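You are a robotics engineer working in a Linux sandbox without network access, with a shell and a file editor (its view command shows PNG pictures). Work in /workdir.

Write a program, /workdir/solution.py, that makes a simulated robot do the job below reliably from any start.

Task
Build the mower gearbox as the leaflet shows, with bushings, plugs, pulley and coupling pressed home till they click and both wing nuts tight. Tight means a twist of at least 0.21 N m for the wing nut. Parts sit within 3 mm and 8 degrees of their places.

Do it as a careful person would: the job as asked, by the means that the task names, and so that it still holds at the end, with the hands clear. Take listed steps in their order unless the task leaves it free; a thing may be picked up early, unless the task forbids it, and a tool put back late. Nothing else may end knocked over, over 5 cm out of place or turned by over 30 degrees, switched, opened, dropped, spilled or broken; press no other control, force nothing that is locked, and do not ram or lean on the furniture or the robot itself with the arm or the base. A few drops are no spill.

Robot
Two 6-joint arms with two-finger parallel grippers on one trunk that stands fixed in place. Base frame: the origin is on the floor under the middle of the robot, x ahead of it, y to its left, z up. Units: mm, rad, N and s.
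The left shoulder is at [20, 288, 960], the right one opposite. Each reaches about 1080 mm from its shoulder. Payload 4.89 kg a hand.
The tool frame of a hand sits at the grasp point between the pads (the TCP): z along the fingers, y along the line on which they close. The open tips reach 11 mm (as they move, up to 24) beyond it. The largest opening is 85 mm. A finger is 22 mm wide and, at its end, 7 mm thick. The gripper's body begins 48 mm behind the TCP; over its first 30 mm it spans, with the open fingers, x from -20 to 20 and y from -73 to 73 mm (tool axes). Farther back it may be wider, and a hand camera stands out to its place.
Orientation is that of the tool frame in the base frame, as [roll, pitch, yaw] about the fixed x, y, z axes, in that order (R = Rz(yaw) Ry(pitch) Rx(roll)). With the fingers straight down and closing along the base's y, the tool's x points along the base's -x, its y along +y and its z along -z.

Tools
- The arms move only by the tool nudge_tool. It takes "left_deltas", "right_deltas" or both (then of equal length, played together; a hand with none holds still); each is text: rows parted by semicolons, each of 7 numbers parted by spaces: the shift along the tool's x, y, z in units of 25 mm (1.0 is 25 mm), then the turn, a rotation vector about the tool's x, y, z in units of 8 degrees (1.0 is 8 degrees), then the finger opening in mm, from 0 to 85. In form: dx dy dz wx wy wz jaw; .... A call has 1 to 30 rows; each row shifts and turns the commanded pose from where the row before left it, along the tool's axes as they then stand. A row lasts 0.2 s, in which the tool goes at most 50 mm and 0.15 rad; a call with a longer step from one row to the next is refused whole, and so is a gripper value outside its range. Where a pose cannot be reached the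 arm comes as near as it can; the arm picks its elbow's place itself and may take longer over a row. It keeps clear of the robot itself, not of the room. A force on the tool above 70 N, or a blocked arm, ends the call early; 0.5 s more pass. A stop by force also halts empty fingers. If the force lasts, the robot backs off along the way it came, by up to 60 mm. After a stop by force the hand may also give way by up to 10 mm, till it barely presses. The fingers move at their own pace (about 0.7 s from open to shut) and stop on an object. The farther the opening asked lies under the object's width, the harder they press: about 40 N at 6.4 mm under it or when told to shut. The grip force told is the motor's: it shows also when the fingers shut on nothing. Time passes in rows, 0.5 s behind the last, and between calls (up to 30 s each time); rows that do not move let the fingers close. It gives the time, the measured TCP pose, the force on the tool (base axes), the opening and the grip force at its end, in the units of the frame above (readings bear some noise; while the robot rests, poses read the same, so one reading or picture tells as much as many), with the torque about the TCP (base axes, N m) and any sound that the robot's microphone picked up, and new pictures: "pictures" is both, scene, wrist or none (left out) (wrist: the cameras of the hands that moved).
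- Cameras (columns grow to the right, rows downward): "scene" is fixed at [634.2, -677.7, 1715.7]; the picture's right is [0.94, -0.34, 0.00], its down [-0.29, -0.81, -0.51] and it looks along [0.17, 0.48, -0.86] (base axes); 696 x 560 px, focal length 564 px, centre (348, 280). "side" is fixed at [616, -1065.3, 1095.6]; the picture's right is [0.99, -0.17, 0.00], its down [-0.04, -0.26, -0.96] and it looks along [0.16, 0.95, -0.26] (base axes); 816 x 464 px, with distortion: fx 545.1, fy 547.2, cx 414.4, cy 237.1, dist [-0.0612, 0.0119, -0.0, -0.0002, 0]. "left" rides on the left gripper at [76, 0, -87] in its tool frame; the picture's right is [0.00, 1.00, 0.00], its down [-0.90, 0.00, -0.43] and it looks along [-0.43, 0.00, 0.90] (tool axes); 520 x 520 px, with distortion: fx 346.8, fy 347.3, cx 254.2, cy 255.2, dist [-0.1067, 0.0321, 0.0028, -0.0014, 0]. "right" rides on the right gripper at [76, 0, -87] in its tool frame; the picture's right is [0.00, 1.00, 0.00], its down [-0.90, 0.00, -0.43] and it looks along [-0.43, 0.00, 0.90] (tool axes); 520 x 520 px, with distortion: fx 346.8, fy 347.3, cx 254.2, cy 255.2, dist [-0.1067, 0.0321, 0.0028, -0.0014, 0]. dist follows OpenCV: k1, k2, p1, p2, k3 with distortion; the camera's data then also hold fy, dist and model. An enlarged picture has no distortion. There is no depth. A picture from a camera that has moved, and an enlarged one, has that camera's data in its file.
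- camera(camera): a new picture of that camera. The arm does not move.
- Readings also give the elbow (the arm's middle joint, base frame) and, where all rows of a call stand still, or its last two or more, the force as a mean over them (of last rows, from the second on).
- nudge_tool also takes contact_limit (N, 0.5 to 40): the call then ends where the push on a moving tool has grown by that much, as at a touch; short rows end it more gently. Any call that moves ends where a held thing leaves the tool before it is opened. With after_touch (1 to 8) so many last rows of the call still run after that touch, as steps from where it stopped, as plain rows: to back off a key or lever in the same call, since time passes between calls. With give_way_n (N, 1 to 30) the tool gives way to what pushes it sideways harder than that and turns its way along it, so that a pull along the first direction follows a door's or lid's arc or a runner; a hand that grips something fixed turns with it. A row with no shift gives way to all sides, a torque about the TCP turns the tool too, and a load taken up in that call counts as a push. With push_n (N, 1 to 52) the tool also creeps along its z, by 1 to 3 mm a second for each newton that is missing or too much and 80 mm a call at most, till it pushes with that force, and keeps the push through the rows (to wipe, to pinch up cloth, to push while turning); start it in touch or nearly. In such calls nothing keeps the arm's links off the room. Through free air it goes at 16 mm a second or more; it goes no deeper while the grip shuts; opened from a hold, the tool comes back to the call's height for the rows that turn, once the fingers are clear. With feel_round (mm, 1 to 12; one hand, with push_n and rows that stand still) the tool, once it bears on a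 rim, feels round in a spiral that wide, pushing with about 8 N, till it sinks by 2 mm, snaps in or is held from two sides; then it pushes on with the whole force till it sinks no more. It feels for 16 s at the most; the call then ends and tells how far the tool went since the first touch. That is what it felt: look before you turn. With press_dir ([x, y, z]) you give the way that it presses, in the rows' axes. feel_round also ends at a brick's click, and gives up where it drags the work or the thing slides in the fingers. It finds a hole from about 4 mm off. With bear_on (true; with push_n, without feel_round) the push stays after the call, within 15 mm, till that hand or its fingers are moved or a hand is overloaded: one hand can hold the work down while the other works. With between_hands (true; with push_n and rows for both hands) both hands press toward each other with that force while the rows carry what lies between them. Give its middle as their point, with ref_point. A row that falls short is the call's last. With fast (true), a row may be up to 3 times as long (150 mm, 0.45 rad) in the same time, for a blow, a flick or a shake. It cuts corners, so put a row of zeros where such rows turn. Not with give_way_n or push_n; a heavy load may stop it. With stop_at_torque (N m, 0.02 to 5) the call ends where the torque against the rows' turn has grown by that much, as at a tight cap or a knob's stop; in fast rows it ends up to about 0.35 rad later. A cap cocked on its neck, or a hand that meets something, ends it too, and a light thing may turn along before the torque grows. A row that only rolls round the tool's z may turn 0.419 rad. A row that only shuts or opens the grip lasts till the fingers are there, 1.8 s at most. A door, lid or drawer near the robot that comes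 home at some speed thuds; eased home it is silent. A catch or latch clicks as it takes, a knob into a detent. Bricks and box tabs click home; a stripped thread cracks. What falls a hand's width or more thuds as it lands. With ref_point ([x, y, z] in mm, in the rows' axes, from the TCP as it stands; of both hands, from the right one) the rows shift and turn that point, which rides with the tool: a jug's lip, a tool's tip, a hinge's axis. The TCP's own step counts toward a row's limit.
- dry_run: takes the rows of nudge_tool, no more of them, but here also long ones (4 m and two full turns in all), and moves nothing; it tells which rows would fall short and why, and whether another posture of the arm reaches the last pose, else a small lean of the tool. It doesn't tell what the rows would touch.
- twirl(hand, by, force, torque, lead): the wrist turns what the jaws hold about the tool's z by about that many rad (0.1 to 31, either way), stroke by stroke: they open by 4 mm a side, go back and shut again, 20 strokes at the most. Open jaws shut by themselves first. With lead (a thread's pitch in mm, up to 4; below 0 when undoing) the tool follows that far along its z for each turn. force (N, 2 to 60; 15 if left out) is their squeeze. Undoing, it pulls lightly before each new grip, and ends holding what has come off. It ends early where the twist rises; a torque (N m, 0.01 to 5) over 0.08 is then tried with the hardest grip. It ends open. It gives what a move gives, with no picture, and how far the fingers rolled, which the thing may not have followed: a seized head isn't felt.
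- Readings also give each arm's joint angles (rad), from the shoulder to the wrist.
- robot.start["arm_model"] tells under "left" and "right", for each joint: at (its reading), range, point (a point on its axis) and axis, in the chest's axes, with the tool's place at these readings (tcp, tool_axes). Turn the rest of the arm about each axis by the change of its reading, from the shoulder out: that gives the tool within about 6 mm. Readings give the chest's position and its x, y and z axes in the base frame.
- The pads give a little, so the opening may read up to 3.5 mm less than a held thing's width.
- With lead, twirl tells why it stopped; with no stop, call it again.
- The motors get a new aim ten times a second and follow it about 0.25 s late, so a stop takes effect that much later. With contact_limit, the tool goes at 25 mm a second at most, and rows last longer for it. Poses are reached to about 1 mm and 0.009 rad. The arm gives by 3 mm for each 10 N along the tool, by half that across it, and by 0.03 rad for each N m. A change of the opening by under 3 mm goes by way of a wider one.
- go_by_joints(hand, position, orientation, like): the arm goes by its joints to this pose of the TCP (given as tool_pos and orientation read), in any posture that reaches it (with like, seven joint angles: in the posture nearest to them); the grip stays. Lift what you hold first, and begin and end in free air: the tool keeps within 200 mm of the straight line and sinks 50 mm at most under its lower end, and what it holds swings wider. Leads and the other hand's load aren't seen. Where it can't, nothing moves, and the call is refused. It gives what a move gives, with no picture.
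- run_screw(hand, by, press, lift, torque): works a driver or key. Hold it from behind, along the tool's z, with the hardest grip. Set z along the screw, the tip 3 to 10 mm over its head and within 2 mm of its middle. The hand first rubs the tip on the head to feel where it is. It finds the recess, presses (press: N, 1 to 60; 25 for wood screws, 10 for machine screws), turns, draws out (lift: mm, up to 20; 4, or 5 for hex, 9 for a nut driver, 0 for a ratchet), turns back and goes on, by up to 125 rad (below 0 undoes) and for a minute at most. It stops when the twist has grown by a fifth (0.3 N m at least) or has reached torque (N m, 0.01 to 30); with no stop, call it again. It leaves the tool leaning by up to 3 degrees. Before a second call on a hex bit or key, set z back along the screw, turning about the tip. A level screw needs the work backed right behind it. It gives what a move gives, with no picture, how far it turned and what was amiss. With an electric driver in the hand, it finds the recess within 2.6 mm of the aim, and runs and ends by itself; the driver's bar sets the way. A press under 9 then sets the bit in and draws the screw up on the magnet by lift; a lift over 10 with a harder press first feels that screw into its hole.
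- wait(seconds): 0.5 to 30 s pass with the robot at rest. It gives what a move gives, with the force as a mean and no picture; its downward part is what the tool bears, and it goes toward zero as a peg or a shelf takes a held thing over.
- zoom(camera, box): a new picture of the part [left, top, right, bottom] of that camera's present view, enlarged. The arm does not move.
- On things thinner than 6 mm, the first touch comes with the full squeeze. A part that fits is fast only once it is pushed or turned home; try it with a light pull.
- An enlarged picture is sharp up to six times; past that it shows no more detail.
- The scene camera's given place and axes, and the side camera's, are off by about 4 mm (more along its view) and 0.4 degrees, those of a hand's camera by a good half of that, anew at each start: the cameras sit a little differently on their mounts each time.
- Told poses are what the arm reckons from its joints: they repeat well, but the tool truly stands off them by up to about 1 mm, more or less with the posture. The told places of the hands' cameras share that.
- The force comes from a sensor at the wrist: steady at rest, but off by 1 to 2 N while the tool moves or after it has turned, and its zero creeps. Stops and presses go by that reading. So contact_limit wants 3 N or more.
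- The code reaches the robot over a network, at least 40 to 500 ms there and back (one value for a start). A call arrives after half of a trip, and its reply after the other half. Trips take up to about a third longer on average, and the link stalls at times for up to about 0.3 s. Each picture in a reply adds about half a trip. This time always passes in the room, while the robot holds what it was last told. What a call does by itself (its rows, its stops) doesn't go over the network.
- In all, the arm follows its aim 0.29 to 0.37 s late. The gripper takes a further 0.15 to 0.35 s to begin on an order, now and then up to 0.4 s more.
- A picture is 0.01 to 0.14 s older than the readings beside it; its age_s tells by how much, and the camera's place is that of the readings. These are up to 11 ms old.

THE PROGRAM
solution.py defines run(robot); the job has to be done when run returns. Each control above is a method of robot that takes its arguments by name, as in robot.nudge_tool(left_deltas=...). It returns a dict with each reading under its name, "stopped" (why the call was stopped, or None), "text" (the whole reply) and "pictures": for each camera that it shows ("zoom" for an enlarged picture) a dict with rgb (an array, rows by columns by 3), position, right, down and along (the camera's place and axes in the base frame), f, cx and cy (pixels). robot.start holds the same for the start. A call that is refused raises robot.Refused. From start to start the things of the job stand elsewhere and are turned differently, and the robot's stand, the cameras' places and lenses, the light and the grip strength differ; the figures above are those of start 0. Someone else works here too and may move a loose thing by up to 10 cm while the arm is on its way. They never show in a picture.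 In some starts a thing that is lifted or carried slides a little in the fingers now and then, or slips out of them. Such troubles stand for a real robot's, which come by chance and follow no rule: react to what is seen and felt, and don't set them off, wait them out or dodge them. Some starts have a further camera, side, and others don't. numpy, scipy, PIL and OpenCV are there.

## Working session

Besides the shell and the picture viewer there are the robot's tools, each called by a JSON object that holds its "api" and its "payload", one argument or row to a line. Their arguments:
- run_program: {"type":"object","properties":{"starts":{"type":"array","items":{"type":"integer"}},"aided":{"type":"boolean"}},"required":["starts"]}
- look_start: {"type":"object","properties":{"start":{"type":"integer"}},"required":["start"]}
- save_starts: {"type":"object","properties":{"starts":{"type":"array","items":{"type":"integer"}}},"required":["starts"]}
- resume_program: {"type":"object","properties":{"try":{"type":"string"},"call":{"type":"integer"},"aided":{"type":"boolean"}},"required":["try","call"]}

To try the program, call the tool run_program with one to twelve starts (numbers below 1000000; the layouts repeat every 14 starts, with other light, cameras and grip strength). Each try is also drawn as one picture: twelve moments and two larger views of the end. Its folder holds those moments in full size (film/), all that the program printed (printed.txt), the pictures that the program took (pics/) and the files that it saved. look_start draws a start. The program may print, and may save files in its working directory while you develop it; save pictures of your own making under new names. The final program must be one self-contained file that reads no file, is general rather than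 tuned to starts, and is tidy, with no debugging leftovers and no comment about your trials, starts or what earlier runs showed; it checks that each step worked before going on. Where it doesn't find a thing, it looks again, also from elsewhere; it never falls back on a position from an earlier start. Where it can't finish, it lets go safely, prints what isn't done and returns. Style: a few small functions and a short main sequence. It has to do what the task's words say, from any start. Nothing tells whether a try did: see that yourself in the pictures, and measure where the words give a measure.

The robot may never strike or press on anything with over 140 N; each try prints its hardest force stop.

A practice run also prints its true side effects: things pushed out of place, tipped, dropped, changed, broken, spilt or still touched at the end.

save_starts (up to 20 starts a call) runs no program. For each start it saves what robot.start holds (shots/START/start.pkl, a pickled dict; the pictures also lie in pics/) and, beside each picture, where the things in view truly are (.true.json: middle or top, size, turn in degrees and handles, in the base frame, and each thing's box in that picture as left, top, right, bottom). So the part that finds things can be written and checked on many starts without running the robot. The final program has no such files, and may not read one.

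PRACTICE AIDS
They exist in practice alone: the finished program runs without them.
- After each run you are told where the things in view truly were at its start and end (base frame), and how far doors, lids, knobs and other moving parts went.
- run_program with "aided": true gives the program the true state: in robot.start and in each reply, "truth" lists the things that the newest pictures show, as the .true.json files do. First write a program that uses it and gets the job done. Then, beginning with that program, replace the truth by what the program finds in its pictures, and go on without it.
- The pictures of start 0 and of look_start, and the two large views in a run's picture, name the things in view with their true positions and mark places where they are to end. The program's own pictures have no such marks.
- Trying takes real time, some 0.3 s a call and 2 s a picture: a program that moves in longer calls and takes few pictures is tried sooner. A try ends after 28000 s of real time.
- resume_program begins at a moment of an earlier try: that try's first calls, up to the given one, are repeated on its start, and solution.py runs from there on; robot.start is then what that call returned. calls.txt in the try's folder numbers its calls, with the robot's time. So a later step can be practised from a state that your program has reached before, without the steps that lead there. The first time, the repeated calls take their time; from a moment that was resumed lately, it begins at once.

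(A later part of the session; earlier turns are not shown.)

```bash
cd /workdir/dev; ls -la src; wc -l src/*; cat build.sh
```

```text
total 116
drwxr-xr-x 2 agent agent  4096 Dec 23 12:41 .
drwxr-xr-x 7 agent agent  4096 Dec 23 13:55 ..
-rw-r--r-- 1 agent agent  2301 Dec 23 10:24 00_head.py
-rw-r--r-- 1 agent agent 14414 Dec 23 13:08 10_shapes.py
-rw-r--r-- 1 agent agent 16248 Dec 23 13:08 20_vision.py
-rw-r--r-- 1 agent agent  8721 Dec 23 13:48 25_fallen.py
-rw-r--r-- 1 agent agent 10916 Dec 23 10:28 30_arm.py
-rw-r--r-- 1 agent agent 10118 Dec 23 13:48 40_bench.py
-rw-r--r-- 1 agent agent 10222 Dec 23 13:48 50_plan.py
-rw-r--r-- 1 agent agent 20172 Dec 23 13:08 60_work.py
-rw-r--r-- 1 agent agent  2326 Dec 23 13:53 90_dev.py
   86 src/00_head.py
  277 src/10_shapes.py
  313 src/20_vision.py
  169 src/25_fallen.py
  223 src/30_arm.py
  205 src/40_bench.py
  184 src/50_plan.py
  429 src/60_work.py
   54 src/90_dev.py
 1940 total
zoom replies have NO tool readings. ALWAYS smoke-test on 1 start before a 12-batch (each batch costs 13k+ tokens)
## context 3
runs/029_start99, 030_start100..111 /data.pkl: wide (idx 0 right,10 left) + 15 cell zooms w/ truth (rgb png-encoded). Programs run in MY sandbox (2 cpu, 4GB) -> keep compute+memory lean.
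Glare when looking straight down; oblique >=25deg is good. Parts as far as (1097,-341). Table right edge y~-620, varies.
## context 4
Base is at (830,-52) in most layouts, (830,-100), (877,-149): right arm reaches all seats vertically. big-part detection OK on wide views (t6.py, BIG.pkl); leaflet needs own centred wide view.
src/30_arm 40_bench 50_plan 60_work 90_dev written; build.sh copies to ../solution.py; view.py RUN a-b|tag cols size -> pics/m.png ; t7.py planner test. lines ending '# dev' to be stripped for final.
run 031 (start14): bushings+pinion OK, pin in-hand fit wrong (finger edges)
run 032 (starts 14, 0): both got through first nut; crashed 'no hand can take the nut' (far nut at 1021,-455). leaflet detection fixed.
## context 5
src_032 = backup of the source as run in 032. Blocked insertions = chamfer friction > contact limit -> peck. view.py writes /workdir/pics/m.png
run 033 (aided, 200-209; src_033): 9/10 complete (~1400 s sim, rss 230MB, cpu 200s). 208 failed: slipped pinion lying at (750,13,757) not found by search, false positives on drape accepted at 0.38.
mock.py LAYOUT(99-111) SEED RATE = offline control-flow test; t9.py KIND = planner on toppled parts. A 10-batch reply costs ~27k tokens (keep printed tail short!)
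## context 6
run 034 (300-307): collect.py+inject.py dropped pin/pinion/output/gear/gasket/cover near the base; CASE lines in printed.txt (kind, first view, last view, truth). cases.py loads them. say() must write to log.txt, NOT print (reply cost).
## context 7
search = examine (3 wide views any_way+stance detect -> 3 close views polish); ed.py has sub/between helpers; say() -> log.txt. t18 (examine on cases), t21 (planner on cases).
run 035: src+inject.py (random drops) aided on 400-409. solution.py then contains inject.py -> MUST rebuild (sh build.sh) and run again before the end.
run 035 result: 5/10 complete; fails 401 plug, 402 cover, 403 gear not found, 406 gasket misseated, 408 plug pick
#!/bin/sh
cd /workdir/dev; cat src/[0-9]*.py > sol.py; python3 -m py_compile sol.py && cp sol.py ../solution.py
```

```bash
cd /workdir/dev/src; cat 00_head.py 10_shapes.py 30_arm.py
```

```text
"""Builds the mower gearbox as its leaflet shows.

Every thing on the bench has a solid model. The hand cameras find and measure the things by
matching the models' edges and colours. A planner picks a grip that reaches both the part and
its seat; parts that lie too far off or have toppled are set down nearer, or upright, first.
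Lengths are in mm, angles in degrees, and poses are 4 x 4 matrices in the base frame.
"""
import contextlib
import functools
import itertools
import re
from collections import Counter, namedtuple

import cv2
import numpy as np
from numpy.linalg import inv, norm
from scipy.ndimage import maximum_filter1d, minimum_filter
from scipy.spatial import cKDTree
from scipy.spatial.transform import Rotation

cv2.setNumThreads(1)

TABLE = 740.0
UP = np.array([0.0, 0.0, 1.0])


class Trouble(Exception):
    """The job cannot be finished."""


class Mishap(Trouble):
    """Something went wrong that is worth another try."""


class Lost(Mishap):
    """The part has left the fingers."""

    def __init__(self, part):
        super().__init__(f"the {part.kind} has left the fingers")
        self.part = part


# ---------------------------------------------------------------- poses

def shift(x=0.0, y=0.0, z=0.0):
    pose = np.eye(4)
    pose[:3, 3] = x, y, z
    return pose


def turn(x=0.0, y=0.0, z=0.0):
    """The pose turned by this rotation vector."""
    pose = np.eye(4)
    pose[:3, :3] = cv2.Rodrigues(np.radians([x, y, z]))[0]
    return pose


def turn_between(a, b):
    """The rotation vector that takes pose a's axes to pose b's."""
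    return Rotation.from_matrix(b[:3, :3] @ a[:3, :3].T).as_rotvec(degrees=True)


def nudged(pose, move=(0, 0, 0), spin=(0, 0, 0)):
    """The pose moved, and turned about its own origin, along the base's axes."""
    return shift(*(pose[:3, 3] + move)) @ turn(*spin) @ shift(*-pose[:3, 3]) @ pose


def carried(pose, points):
    return points @ pose[:3, :3].T + pose[:3, 3]


def heading(vector):
    return np.degrees(np.arctan2(vector[1], vector[0]))


def tilt(pose):
    return np.degrees(np.arccos(np.clip(pose[2, 2], -1, 1)))


def wrapped(angle, period=360.0):
    return (angle + period / 2) % period - period / 2


def unit(vectors):
    return vectors / np.maximum(norm(vectors, axis=-1, keepdims=True), 1e-9)


# ---------------------------------------------------------------- shapes

def ring(radius, stretch=0.0):
    """A circle, or two half circles whose middles lie at +-stretch along x."""
    a = np.radians(np.arange(3.75, 360, 7.5))
    return np.c_[radius * np.cos(a) + stretch * np.sign(np.cos(a)), radius * np.sin(a)]


def box(x, y):
    return np.array([[x, y], [-x, y], [-x, -y], [x, -y]], float)


def cog(teeth, flank, phase=0.0):
    """A wheel with a tooth at the phase; the flank lists (radius, half width) from the root out."""
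    tooth = [(r, -w, 0) for r, w in flank] + [(r, w, 0) for r, w in flank[::-1]]
    return np.vstack([carried(turn(z=phase + 360 * k / teeth), np.array(tooth, float))[:, :2]
                      for k in range(teeth)])


def along(outline, spacing):
    """Evenly spaced points on a closed outline, and its direction at each."""
    closed = np.vstack([outline, outline[:1]])
    sides = np.diff(closed, axis=0)
    run = np.r_[0, np.cumsum(norm(sides, axis=1))]
    count = max(16, int(run[-1] / spacing))
    at = (np.arange(count) + 0.37) * run[-1] / count
    side = np.searchsorted(run, at) - 1
    return closed[side] + unit(sides)[side] * (at - run[side])[:, None], unit(sides)[side]


class Solid:
    """A prism or frustum over a star-shaped outline; without paint it is a cavity."""

    def __init__(self, paint, outline, low, high, taper=1.0, at=np.eye(4)):
        self.paint, self.outline, self.low, self.high = paint, outline, low, high
        self.taper, self.at, self.back = taper, at, inv(at)
        rim = along(outline, np.abs(outline).max() / 200)[0]
        self.radii = np.interp(np.linspace(-np.pi, np.pi, 1441), np.arctan2(rim[:, 1], rim[:, 0]),
                               norm(rim, axis=1), period=2 * np.pi)
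        self.extent = self.radii.max() * max(taper, 1) + 0.2
        self.foot = self.level(outline, low)
        self.rise = self.level(outline, high) - self.foot
        self.normals = np.cross(np.roll(self.foot, -1, 0) - self.foot, self.rise)

    def level(self, flat, z):
        """Points of the outline's plane as they lie at height z."""
        return carried(self.at, np.c_[flat * self.scale(z), np.full(len(flat), z)])

    def scale(self, z):
        return 1 + (self.taper - 1) * (z - self.low) / (self.high - self.low)

    def holds(self, points):
        """The indices of the points that lie inside."""
        z = points @ self.back[2, :3] + self.back[2, 3]
        near = np.flatnonzero((z > self.low) & (z <= self.high))
        x, y, z = carried(self.back, points[near]).T
        r = np.hypot(x, y)
        keep = r < self.extent
        rim = self.radii[((np.arctan2(y[keep], x[keep]) + np.pi) * (720 / np.pi) + 0.5).astype(int)]
        return near[keep][r[keep] < rim * self.scale(z[keep]) + (-0.06 if self.paint else 0.06)]


def lathe(paint, *profile, at=np.eye(4)):
    """The solids of a turned piece with this rising profile of (radius, height)."""
    return [Solid(paint, ring(r0), z0, z1, r1 / r0, at)
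            for (r0, z0), (r1, z1) in zip(profile, profile[1:]) if z1 > z0]


class Shape:
    """Solids laid together in order, with points on their edges and their skin."""

    def __init__(self, solids, spacing, symmetry=0, two_way=False):
        self.solids, self.spacing, self.symmetry, self.two_way = solids, spacing, symmetry, two_way
        self.edges, self.tangents = self.find_edges()
        self.skin, self.paints = self.find_skin()
        self.hull = np.vstack([self.edges, self.skin])
        self.bounds = np.stack([self.hull.min(0), self.hull.max(0)])
        self.height = self.bounds[1, 2]
        self.radius = norm(self.hull[:, :2], axis=1).max()
        self.size = norm(self.hull - UP * self.height / 2, axis=1).max()

    def filled(self, points):
        flat = points.reshape(-1, 3)
        inside = np.zeros(len(flat), bool)
        for solid in self.solids:
            inside[solid.holds(flat)] = solid.paint is not None
        return inside.reshape(points.shape[:-1])

    def creased(self, points, tangents):
        """Which points lie on an edge of the whole shape, not buried and not on a flat."""
        across = unit(np.cross(tangents, [0.267, 0.535, 0.802]))
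        a = np.radians(np.arange(0, 360, 15))[:, None, None]
        count = self.filled(points + 0.45 * (np.cos(a) * across + np.sin(a) * np.cross(tangents, across))).sum(0)
        return (count > 1) & (count < 23) & (np.abs(count - 11.5) > 1.5)

    def find_edges(self):
        points, tangents = [], []
        levels = {z for solid in self.solids for z in (solid.low, solid.high)}
        for solid in self.solids:
            flat, way = along(solid.outline, self.spacing)
            for z in sorted(z for z in levels if solid.low <= z <= solid.high):
                points.append(solid.level(flat, z))
                tangents.append(way @ solid.at[:3, :2].T)
        points, tangents = np.vstack(points), np.vstack(tangents)
        keep = np.flatnonzero(self.creased(points, tangents))
        keep = np.delete(keep, cKDTree(points[keep]).query_pairs(0.3 * self.spacing, output_type="ndarray")[:, 1])
        return points[keep], tangents[keep]

    def find_skin(self):
        points, paints = [], []
        step = 2 * self.spacing
        for solid in (s for s in self.solids if s.paint):
            rings = max(1, int(solid.radii.min() / step))
            found = [solid.level(along(solid.outline * (k + 0.6) / rings, step)[0], z)
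                     for k in range(rings) for z in (solid.low, solid.high)]
            rings = max(1, int((solid.high - solid.low) / step))
            found += [solid.level(along(solid.outline, step)[0], solid.low + (solid.high - solid.low) * (k + 0.5) / rings)
                      for k in range(rings)]
            points += found
            paints += [solid.paint] * sum(map(len, found))
        points = np.vstack(points)
        count = self.filled(points + 0.3 * np.vstack([np.eye(3), -np.eye(3)])[:, None]).sum(0)
        keep = (count > 0) & (count < 6)
        return points[keep], np.array(paints)[keep]

    def stances(self):
        """The poses in which it can rest on a flat at height zero, the upright one first."""
        cells = np.stack(np.meshgrid(*np.linspace(*self.bounds, 25).T), -1)
        centre = cells[self.filled(cells)].mean(0)
        rolls = np.arange(0, 180, 3) if self.symmetry == 180 else [0]
        turns = np.array([[turn(y=tip) @ turn(z=roll) for roll in rolls] for tip in range(1, 101 if self.two_way else 181)])
        heights = (turns[..., 2, :3] @ (centre - self.edges).T).max(-1)
        rests = (heights <= minimum_filter(heights, (25, 9), mode=("nearest", "wrap")))
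        rests[:15], rests[179:, 1:] = False, False
        return [np.eye(4)] + [shift(z=-carried(pose, self.hull)[:, 2].min()) @ pose for pose in turns[rests]]

    def contours(self, eye):
        """Points and directions of the lines where the sides turn away from the eye."""
        points, tangents = [np.zeros((0, 3))], [np.zeros((0, 3))]
        for solid in self.solids:
            count = int((solid.high - solid.low) / self.spacing)
            if count and solid.paint:
                facing = (solid.normals * (eye - solid.foot)).sum(1) > 0
                turns = facing != np.roll(facing, 1)
                parts = (np.arange(count)[:, None, None] + 0.5) / count
                points.append((solid.foot[turns] + parts * solid.rise[turns]).reshape(-1, 3))
                tangents.append(np.tile(unit(solid.rise[turns]), (count, 1)))
        return np.vstack(points), np.vstack(tangents)

    def hides(self, points, eye):
        """Which points the shape covers as seen from the eye."""
        ways = unit(eye - points)
        crossings = (self.bounds[:, None] - points) / (ways + 1e-9)
        enter, leave = np.maximum(crossings.min(0).max(1), 0), crossings.max(0).min(1)
        hidden = np.zeros(len(points), bool)
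        for steps in (np.array([0.6, 1.1, 1.8, 3.0]), np.arange(4.5, 120, 2.0)):
            depth = enter + steps[:, None]
            step, ray = np.nonzero((depth < leave) & ~hidden)
            hidden[ray[self.filled(points[ray] + depth[step, ray, None] * ways[ray])]] = True
        return hidden


PITCH, STUD = 40.5, 40.2
SMALL_FLANK = ((11.9, 1.5), (14.4, 1.75), (15.8, 1.4), (17.4, 0.65))
BIG_FLANK = ((21.9, 1.6), (24.4, 1.8), (25.8, 1.45), (27.35, 0.8))
WING = np.array([(6.5, 2), (14, 7.5), (16, 14), (13, 19), (8.5, 18), (5.5, 9.5)]) - (10.5, 11)
HOLES = [shift(PITCH * (k - 1.5)) for k in range(4)]
STUDS = [shift(0, STUD * side) for side in (-1, 1)]
RACK_HOLES = [shift(x) for x in (-91, -15.5, 46, 90)]


def rod(length):
    return lathe("steel", (3.5, 0), (5, 1.5), (5, length - 1.5), (3.5, length))


def bore(radius, low, high, at=np.eye(4)):
    return [Solid(None, ring(radius), low, high, at=at)]


def at_each(places, make):
    return [solid for place in places for solid in make(place)]


def make_shapes():
    small, big, long = cog(12, SMALL_FLANK), cog(20, BIG_FLANK, 9), 1.5 * PITCH
    corners = [shift(x, y) for x, y in box(115, 58)]
    slope = shift(z=2) @ turn(y=-59.5)
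    panels = [slope @ shift(50.5 + 87 * row, 101.3 * (column - 1.5)) for row in range(3) for column in range(4)]
    return {
        "bushing": Shape(lathe("copper", (8.2, 0), (8.9, 0.7), (8.9, 18), (11.2, 18), (12, 18.8), (12, 20.2), (11.2, 21))
                         + lathe(None, (5.15, -1), (5.15, 20), (6.1, 21.01)), 1.2),
        "plug": Shape(lathe("red", (5.4, 0), (5.4, 6), (8, 6), (8, 13.1), (6.5, 14.6)), 1.0),
        "spacer": Shape(lathe("blue", (8.4, 0), (8.95, 0.6), (8.95, 10.4), (8.4, 11))
                        + lathe(None, (5.3, -1), (5.3, 10.4), (5.9, 11.01)), 1.0, two_way=True),
        "pulley": Shape(lathe("black", (25, 0), (25, 2.5), (17, 7), (17, 11), (25, 15.5), (25, 18),
                              (11, 18), (11, 25.5), (9.5, 27)) + bore(5.1, -1, 20), 2.0),
        "coupling": Shape(lathe("yellow", (13, 0), (13, 22)) + bore(5.1, -1, 20)
                          + [Solid("yellow", cog(6, ((6.4, 3.2), (9.0, 1.5), (10.0, 0.5))), 22, 31)], 1.3, 60),
        "nut": Shape(lathe("brass", (7, 0), (7, 9)) + bore(3.3, -1, 10)
                     + [Solid("brass", WING, -2.2, 2.2, at=turn(z=z) @ shift(10.5, 0, 11) @ turn(x=90))
                        for z in (0, 180)], 1.0, 180),
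        "pin": Shape(rod(66), 1.5, two_way=True),
        "gear": Shape([Solid("cream", big, 0, 10), Solid("cream", small, 10, 21)] + bore(5.3, -1, 22), 1.7, 90),
        "pinion": Shape(rod(83) + [Solid("grey", small, 21, 31)], 1.7, 30),
        "output": Shape(rod(83) + lathe("steel", (9, 21), (9, 42)) + [Solid("black", big, 42, 52)], 1.7, 18),
        "gasket": Shape([Solid("green", ring(41.2, long), 0, 1.5), Solid(None, ring(31.5, long), -1, 2)]
                        + at_each(STUDS, lambda at: lathe("green", (9, 0), (9, 1.5), at=at) + bore(3.5, -1, 2, at)),
                        2.5, 180, two_way=True),
        "cover": Shape([Solid("grey", ring(41.2, long), 0, 3), Solid("grey", ring(35.1, long), 3, 34),
                        Solid("grey", ring(11, PITCH / 2), 34, 48)]
                       + at_each(STUDS, lambda at: lathe("grey", (9, 0), (9, 34), at=at) + bore(3.3, -1, 35, at))
                       + [Solid(None, ring(31.5, long), -1, 31)]
                       + at_each(HOLES, lambda at: bore(5.4, -1, 49, at)), 3.0, 180),
        "base": Shape([Solid("slate", box(125, 68), 0, 8), Solid("grey", ring(41.2, long), 8, 40),
                       Solid(None, ring(31.5, long), 34, 41), Solid("yellow", box(7.5, 26), 8, 8.4, at=shift(-114)),
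                       Solid("paper", box(42.3, 6), 8, 8.4, at=shift(0, -58.5))]
                      + at_each(STUDS, lambda at: lathe("grey", (9, 8), (9, 40), (3, 40), (3, 91), at=at))
                      + at_each(HOLES, lambda at: bore(9.1, 16, 35, at))
                      + at_each(corners, lambda at: lathe("steel", (5, 8), (5, 11), at=at)), 3.0, 360),
        "rack": Shape([Solid("wood", box(110.5, 32), 0, 18)]
                      + at_each(RACK_HOLES, lambda at: bore(5.3, 6, 19, at)), 3.0, 360),
        "stand": Shape([Solid("wood", box(55, 8.5), 0, 10)]
                       + [Solid("wood", box(7, 53.5), 0, 14, at=shift(x)) for x in (-61.5, 61.5)], 3.0, 180),
        "leaflet": Shape([Solid("paper", box(150, 210), -2, 0, at=slope @ shift(150))]
                         + at_each(panels, lambda at: [Solid("paper", box(43.1, 50.2), 0, 1, at=at)])
                         + [Solid("slate", box(24.3, 44.8), 1, 2, at=slope @ shift(44.3, -153.3))], 6.0, 360),
    }


SHAPES = make_shapes()


class Thing:
    """Something on the bench: its kind, its pose and how well it matched the picture."""

    sure = False  # whether it has been measured from several sides

    def __init__(self, kind, pose, score=1.0):
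        self.kind, self.pose, self.score = kind, pose, score
        self.shape = SHAPES[kind]

    @property
    def middle(self):
        return carried(self.pose, UP * self.shape.height / 2)

    @property
    def period(self):
        """The turn about the vertical after which it looks the same."""
        return self.shape.symmetry if abs(self.pose[2, 2]) > 0.995 else 360

    @property
    def span(self):
        """How far it reaches from the vertical through its middle."""
        return norm((self.points() - self.middle)[:, :2], axis=1).max()

    def points(self):
        return carried(self.pose, self.shape.hull)

    def moved(self, move=(0, 0, 0), spin=(0, 0, 0), score=None):
        """The thing moved, and turned about its middle."""
        pose = shift(*(self.middle + move)) @ turn(*spin) @ shift(*-self.middle) @ self.pose
        return Thing(self.kind, pose, self.score if score is None else score)

    def hides(self, points, eye):
        back = inv(self.pose)
        return self.shape.hides(carried(back, points), carried(back, eye))

    def neighbours(self, things, gap=60.0):
        return [other for other in things if other is not self
                and norm((other.middle - self.middle)[:2]) < self.shape.size + other.shape.size + gap]

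    def behind(self, other, eye):
        """Whether the other thing covers most of this one."""
        return bool(self.neighbours([other], 150)) and other.hides(self.points()[spread(len(self.shape.hull), 20)], eye).mean() > 0.6


# ---------------------------------------------------------------- the arms

TOLD_MOUNT = np.array([[0, -0.9029, -0.4298, 76], [1, 0, 0, 0], [0, -0.4298, 0.9029, -87], [0, 0, 0, 1]])
PAD = 11.0


def down(yaw, lean=0.0):
    """The fingers down, closing across the yaw's heading and swung toward it by the lean."""
    return turn(z=yaw) @ turn(y=-lean) @ np.diag([-1.0, 1, -1, 1])


def slant(vector, yaw):
    """The angle from straight up to the vector, toward the yaw's heading."""
    return np.degrees(np.arctan2(vector @ turn(z=yaw)[:3, 0], vector[2]))


def yaw_and_lean(pose):
    yaw = heading(pose[:3, 1]) - 90
    return np.array([yaw, -slant(-pose[:3, 2], yaw)])


def tip_depth(opening):
    """How far the fingertips reach beyond the TCP."""
    return np.interp(opening, (25, 40, 55, 70, 85), (24, 22.5, 20, 16.3, 10.9))


def hand_boxes(inner, outer, margin):
    """The low and high corners, in the tool's frame, of what the hand fills while its opening
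    goes from inner to outer. The margin counts once at the fingertips and more farther back."""
    tip, near, far = tip_depth(inner), inner / 2, outer / 2
    finger = [(-PAD, near, tip - 7, PAD, far + 7, tip, 1), (-PAD, near, tip - 36, PAD, far + 13, tip - 7, 1),
              (-14, near + 4, tip - 50, 14, far + 26, tip - 34, 1.5), (-20, near + 4, -52, 20, far + 41, tip - 50, 2)]
    body = [(-20, -75, -80, 20, 75, -46, 2), (-38, -45, -300, 38, 45, -75, 3),
            (-57, -17, -118, -33, 17, -78, 3), (30, -20, -125, 100, 20, -76, 3)]
    parts = np.array(finger + [(x0, -y1, z0, x1, -y0, z1, k) for x0, y0, z0, x1, y1, z1, k in finger] + body)
    grown = margin * parts[:, 6:]
    return np.stack([parts[:, :3] - grown * (1, 0, 0) - grown * (0, 1, 0) * (parts[:, 1:2] < 0),
                     parts[:, 3:6] + grown * (1, 0, 0) + grown * (0, 1, 0) * (parts[:, 4:5] > 0)], 1)


def corners(boxes):
    return np.stack([boxes[..., pick, range(3)] for pick in itertools.product((0, 1), repeat=3)], -2)


def headroom(pose, boxes, tops, table=TABLE):
    """How far boxes at this pose could sink before they meet the table or one of the points."""
    outline = carried(pose, corners(boxes).reshape(-1, 3))
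    low, high = outline.min(0), outline.max(0)
    near = carried(inv(pose), tops[((tops[:, :2] > low[:2]) & (tops[:, :2] < high[:2])).all(1)])
    crossings = (boxes[:, :, None] - near) / (pose[2, :3] + 1e-9)
    enter, leave = crossings.min(1).max(2), crossings.max(1).min(2)
    return enter[enter < leave].min(initial=low[2] - table)


def camera_pose(picture):
    pose = shift(*picture["position"])
    pose[:3, :3] = np.array([picture["right"], picture["down"], picture["along"]]).T
    return pose


class Arm:
    """One arm with its gripper and its camera. Every move sets out from the measured pose."""

    def __init__(self, robot, side, sounds):
        self.robot, self.side, self.sounds = robot, side, sounds
        self.sign = 1 if side == "right" else -1
        self.shoulder = np.array([60.0, -420 * self.sign, 960])
        self.home = shift(450, -450 * self.sign, 1050) @ down(0)
        self.lens = robot.start["pictures"][side]
        self.mount, self.offset, self.white = np.eye(4), np.zeros(3), None
        self.gaps = [(camera_pose(self.lens) @ inv(TOLD_MOUNT))[:3, 3] - robot.start[f"{side}_tool_pos"]]
        self.jaw, self.held = 85.0, None
        self.note(robot.start)

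    def note(self, reply):
        self.reading = np.array(reply[f"{self.side}_tool_pos"])
        self.pose = shift(*(self.reading + np.median(self.gaps[-9:], axis=0) + self.offset))
        self.pose[:3, :3] = Rotation.from_euler("xyz", reply[f"{self.side}_orientation"]).as_matrix()
        self.width, self.torque = reply[f"{self.side}_grip_width"], np.array(reply[f"{self.side}_torque"])
        self.force = np.array(reply[f"{self.side}_contact_force"])
        self.listen(reply)

    def listen(self, reply):
        for line in reply["text"].splitlines():
            if line.startswith("heard"):
                self.sounds.update(re.findall(r"\w+", line))

    @property
    def load(self):
        """The held part as it lies in the base frame."""
        return Thing(self.held.kind, self.pose @ self.held.pose)

    def hold(self, part):
        self.held = Thing(part.kind, inv(self.pose) @ part.pose)

    def posture(self, pose):
        """For this pose: the mm of reach to spare, the arm's heading and the roll of its wrist."""
        wrist = pose[:3, 3] - 242 * pose[:3, 2] - self.shoulder
        way = heading(wrist) - self.sign * np.degrees(np.arcsin(133.3 / max(norm(wrist[:2]), 134)))
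        across = turn(z=way)[:3, 1]
        link = unit(np.cross(across, pose[:3, 2]))
        roll = np.degrees(np.arctan2(pose[:3, 1] @ link, pose[:3, 0] @ link))
        return 817 - norm(wrist + 99.9 * link - self.sign * 133.3 * across), way, roll

    def reaches(self, pose, rise=0.0):
        """Whether the arm gets to the pose, and from there straight up by the rise."""
        spare, _, roll = self.posture(pose)
        return abs(roll) < 168 and min(spare, self.posture(shift(z=rise) @ pose)[0]) > 7

    def bearing(self, pose):
        """The pose's place, yaw and lean, with the yaw counted the way round that the wrist goes."""
        (yaw, lean), (_, way, roll) = yaw_and_lean(pose), self.posture(pose)
        return np.r_[pose[:3, 3], way + roll + wrapped(yaw - way - roll), lean]

    def send(self, rows, **options):
        """Runs the rows. Returns whether they ran to their end."""
        for k in range(0, len(rows), 30):
            text = "; ".join(" ".join(f"{value:.5f}" for value in row) for row in rows[k:k + 30])
            reply = self.robot.nudge_tool(**{f"{self.side}_deltas": text}, **options)
            self.note(reply)
            log(self, reply)  # dev
            if self.held and self.width < 3:
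                part, self.held = self.load, None
                raise Lost(part)
            if reply["stopped"]:
                return False
        return True

    def rows(self, poses, stride):
        """The rows that lead from each pose to the next; a pose given twice makes a pause."""
        rows = []
        for start, end in zip(poses, poses[1:]):
            move, spin = end[:3, 3] - start[:3, 3], start[:3, :3].T @ turn_between(start, end)
            count = int(max(norm(move) / stride, norm(spin) / 8)) + 1
            for k in range(count):
                axes = (start @ turn(*spin * k / count))[:3, :3]
                rows.append([*axes.T @ move / count / 25, *spin / count / 8, self.jaw])
        return rows

    def go(self, pose, stride=25.0, **options):
        """Goes straight to the pose and settles there."""
        return self.send(self.rows([self.pose, pose, pose], stride), **options)

    def carry(self, pose):
        """Brings the held part straight to this pose."""
        return self.go(pose @ inv(self.held.pose), 8.0)

    def roll(self, angle, stride, **options):
        """Turns the fingers clockwise, as seen from above."""
        count = int(abs(angle) / stride) + 1
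        return self.send([[0, 0, 0, 0, 0, angle / count / 8, self.jaw]] * count, **options)

    def rise(self, by):
        return self.go(shift(z=by) @ self.pose, 12.0)

    def sink(self, by, limit, stride=4.0):
        """Goes down, but no farther than to a touch of this force."""
        return self.go(shift(z=-by) @ self.pose, stride, contact_limit=limit)

    def grip(self, jaw):
        self.jaw = jaw
        self.send([[0] * 6 + [jaw]])

    def let_go(self):
        self.held = None
        self.grip(min(self.width + 8, 85))

    def way_to(self, goal):
        """Closely spaced poses from here to the goal, drawn in where they would be out of reach."""
        marks = np.linspace(self.bearing(self.pose), self.bearing(goal), 13)
        for mark in marks[1:-1]:
            while self.posture(shift(*mark[:3] + 40 * UP) @ down(*mark[3:]))[0] < 7 and mark[0] > 300:
                mark[:2] -= 5 * unit(mark[:2] - self.shoulder[:2])
        steps = np.diff(marks, axis=0)
        run = np.r_[0, np.cumsum(np.maximum(norm(steps[:, :2], axis=1) / 24, norm(steps[:, 3:], axis=1) / 7.5) + 1e-6)]
        at = np.linspace(0, run[-1], int(run[-1]) + 2)
        return [shift(*mark[:3]) @ down(*mark[3:]) for mark in np.array([np.interp(at, run, c) for c in marks.T]).T]

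    def travel(self, goal, tops, jaw=None):
        """Goes up, over everything on the way, and down to the goal. The jaw is set once it is up."""
        widths = (self.width, self.width if jaw is None else jaw)
        boxes = hand_boxes(min(widths), max(widths), 5)
        if self.held:
            load = self.held.points()
            boxes = np.vstack([boxes, [[load.min(0) - (8, 8, 0), load.max(0) + (8, 8, 0)]]])
        way = self.way_to(goal)
        heights = maximum_filter1d([pose[2, 3] + max(0, 15 - headroom(pose, boxes, tops)) for pose in way], 3)
        heights = [max(heights - 20 * np.abs(np.arange(len(way)) - k)) for k in range(len(way))]
        way = [shift(z=z - pose[2, 3]) @ pose for pose, z in zip(way, heights)]
        rows = self.rows([self.pose, way[0], way[0]], 15.0)
        self.jaw = self.jaw if jaw is None else jaw
        arrived = self.send(rows + self.rows(way + way[-1:], 33.0) + self.rows([way[-1], goal, goal], 20.0))
        if not arrived or norm((self.pose - goal)[:3, 3]) > 8:
            raise Mishap(f"the {self.side} arm was stopped on its way")

    def box_round(self, points):
        """The square of the camera's picture that holds these points."""
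        lens, seen = self.lens, carried(inv(self.pose @ TOLD_MOUNT @ self.mount), points)
        rays = np.clip(seen[:, :2] / np.maximum(seen[:, 2:], 1), -0.8, 0.8)
        pixels = rays * (1 + lens["dist"][0] * (rays ** 2).sum(1, keepdims=True)) * lens["f"] + (lens["cx"], lens["cy"])
        size = min(lens["rgb"].shape[:2])
        half = np.clip(np.ptp(pixels, axis=0).max() / 2, size / 12 + 1, size / 2 - 20)
        middle = np.clip((pixels.min(0) + pixels.max(0)) / 2, half, size - half)
        return [int(value) for value in np.r_[middle - half, middle + half]]

    def look(self, points):
        """A picture of these points, with the fingers blotted out."""
        reply = self.robot.zoom(camera=self.side, box=self.box_round(points))
        self.listen(reply)
        picture = reply["pictures"]["zoom"]
        told = camera_pose(picture)
        self.gaps.append((told @ inv(TOLD_MOUNT))[:3, 3] - self.reading)
        told = shift(*self.offset) @ told
        self.pose = told @ inv(TOLD_MOUNT)
        view = View(picture, told @ self.mount, self.white)
        self.white = view.white
        fingers = hand_boxes(self.width, self.width, 0.5)[:8]
        fingers[:, 0, 0] = 0
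        for finger in corners(fingers):
            view.blot(carried(self.pose, finger))
        keep_view(self, view, reply)  # dev
        return view
```

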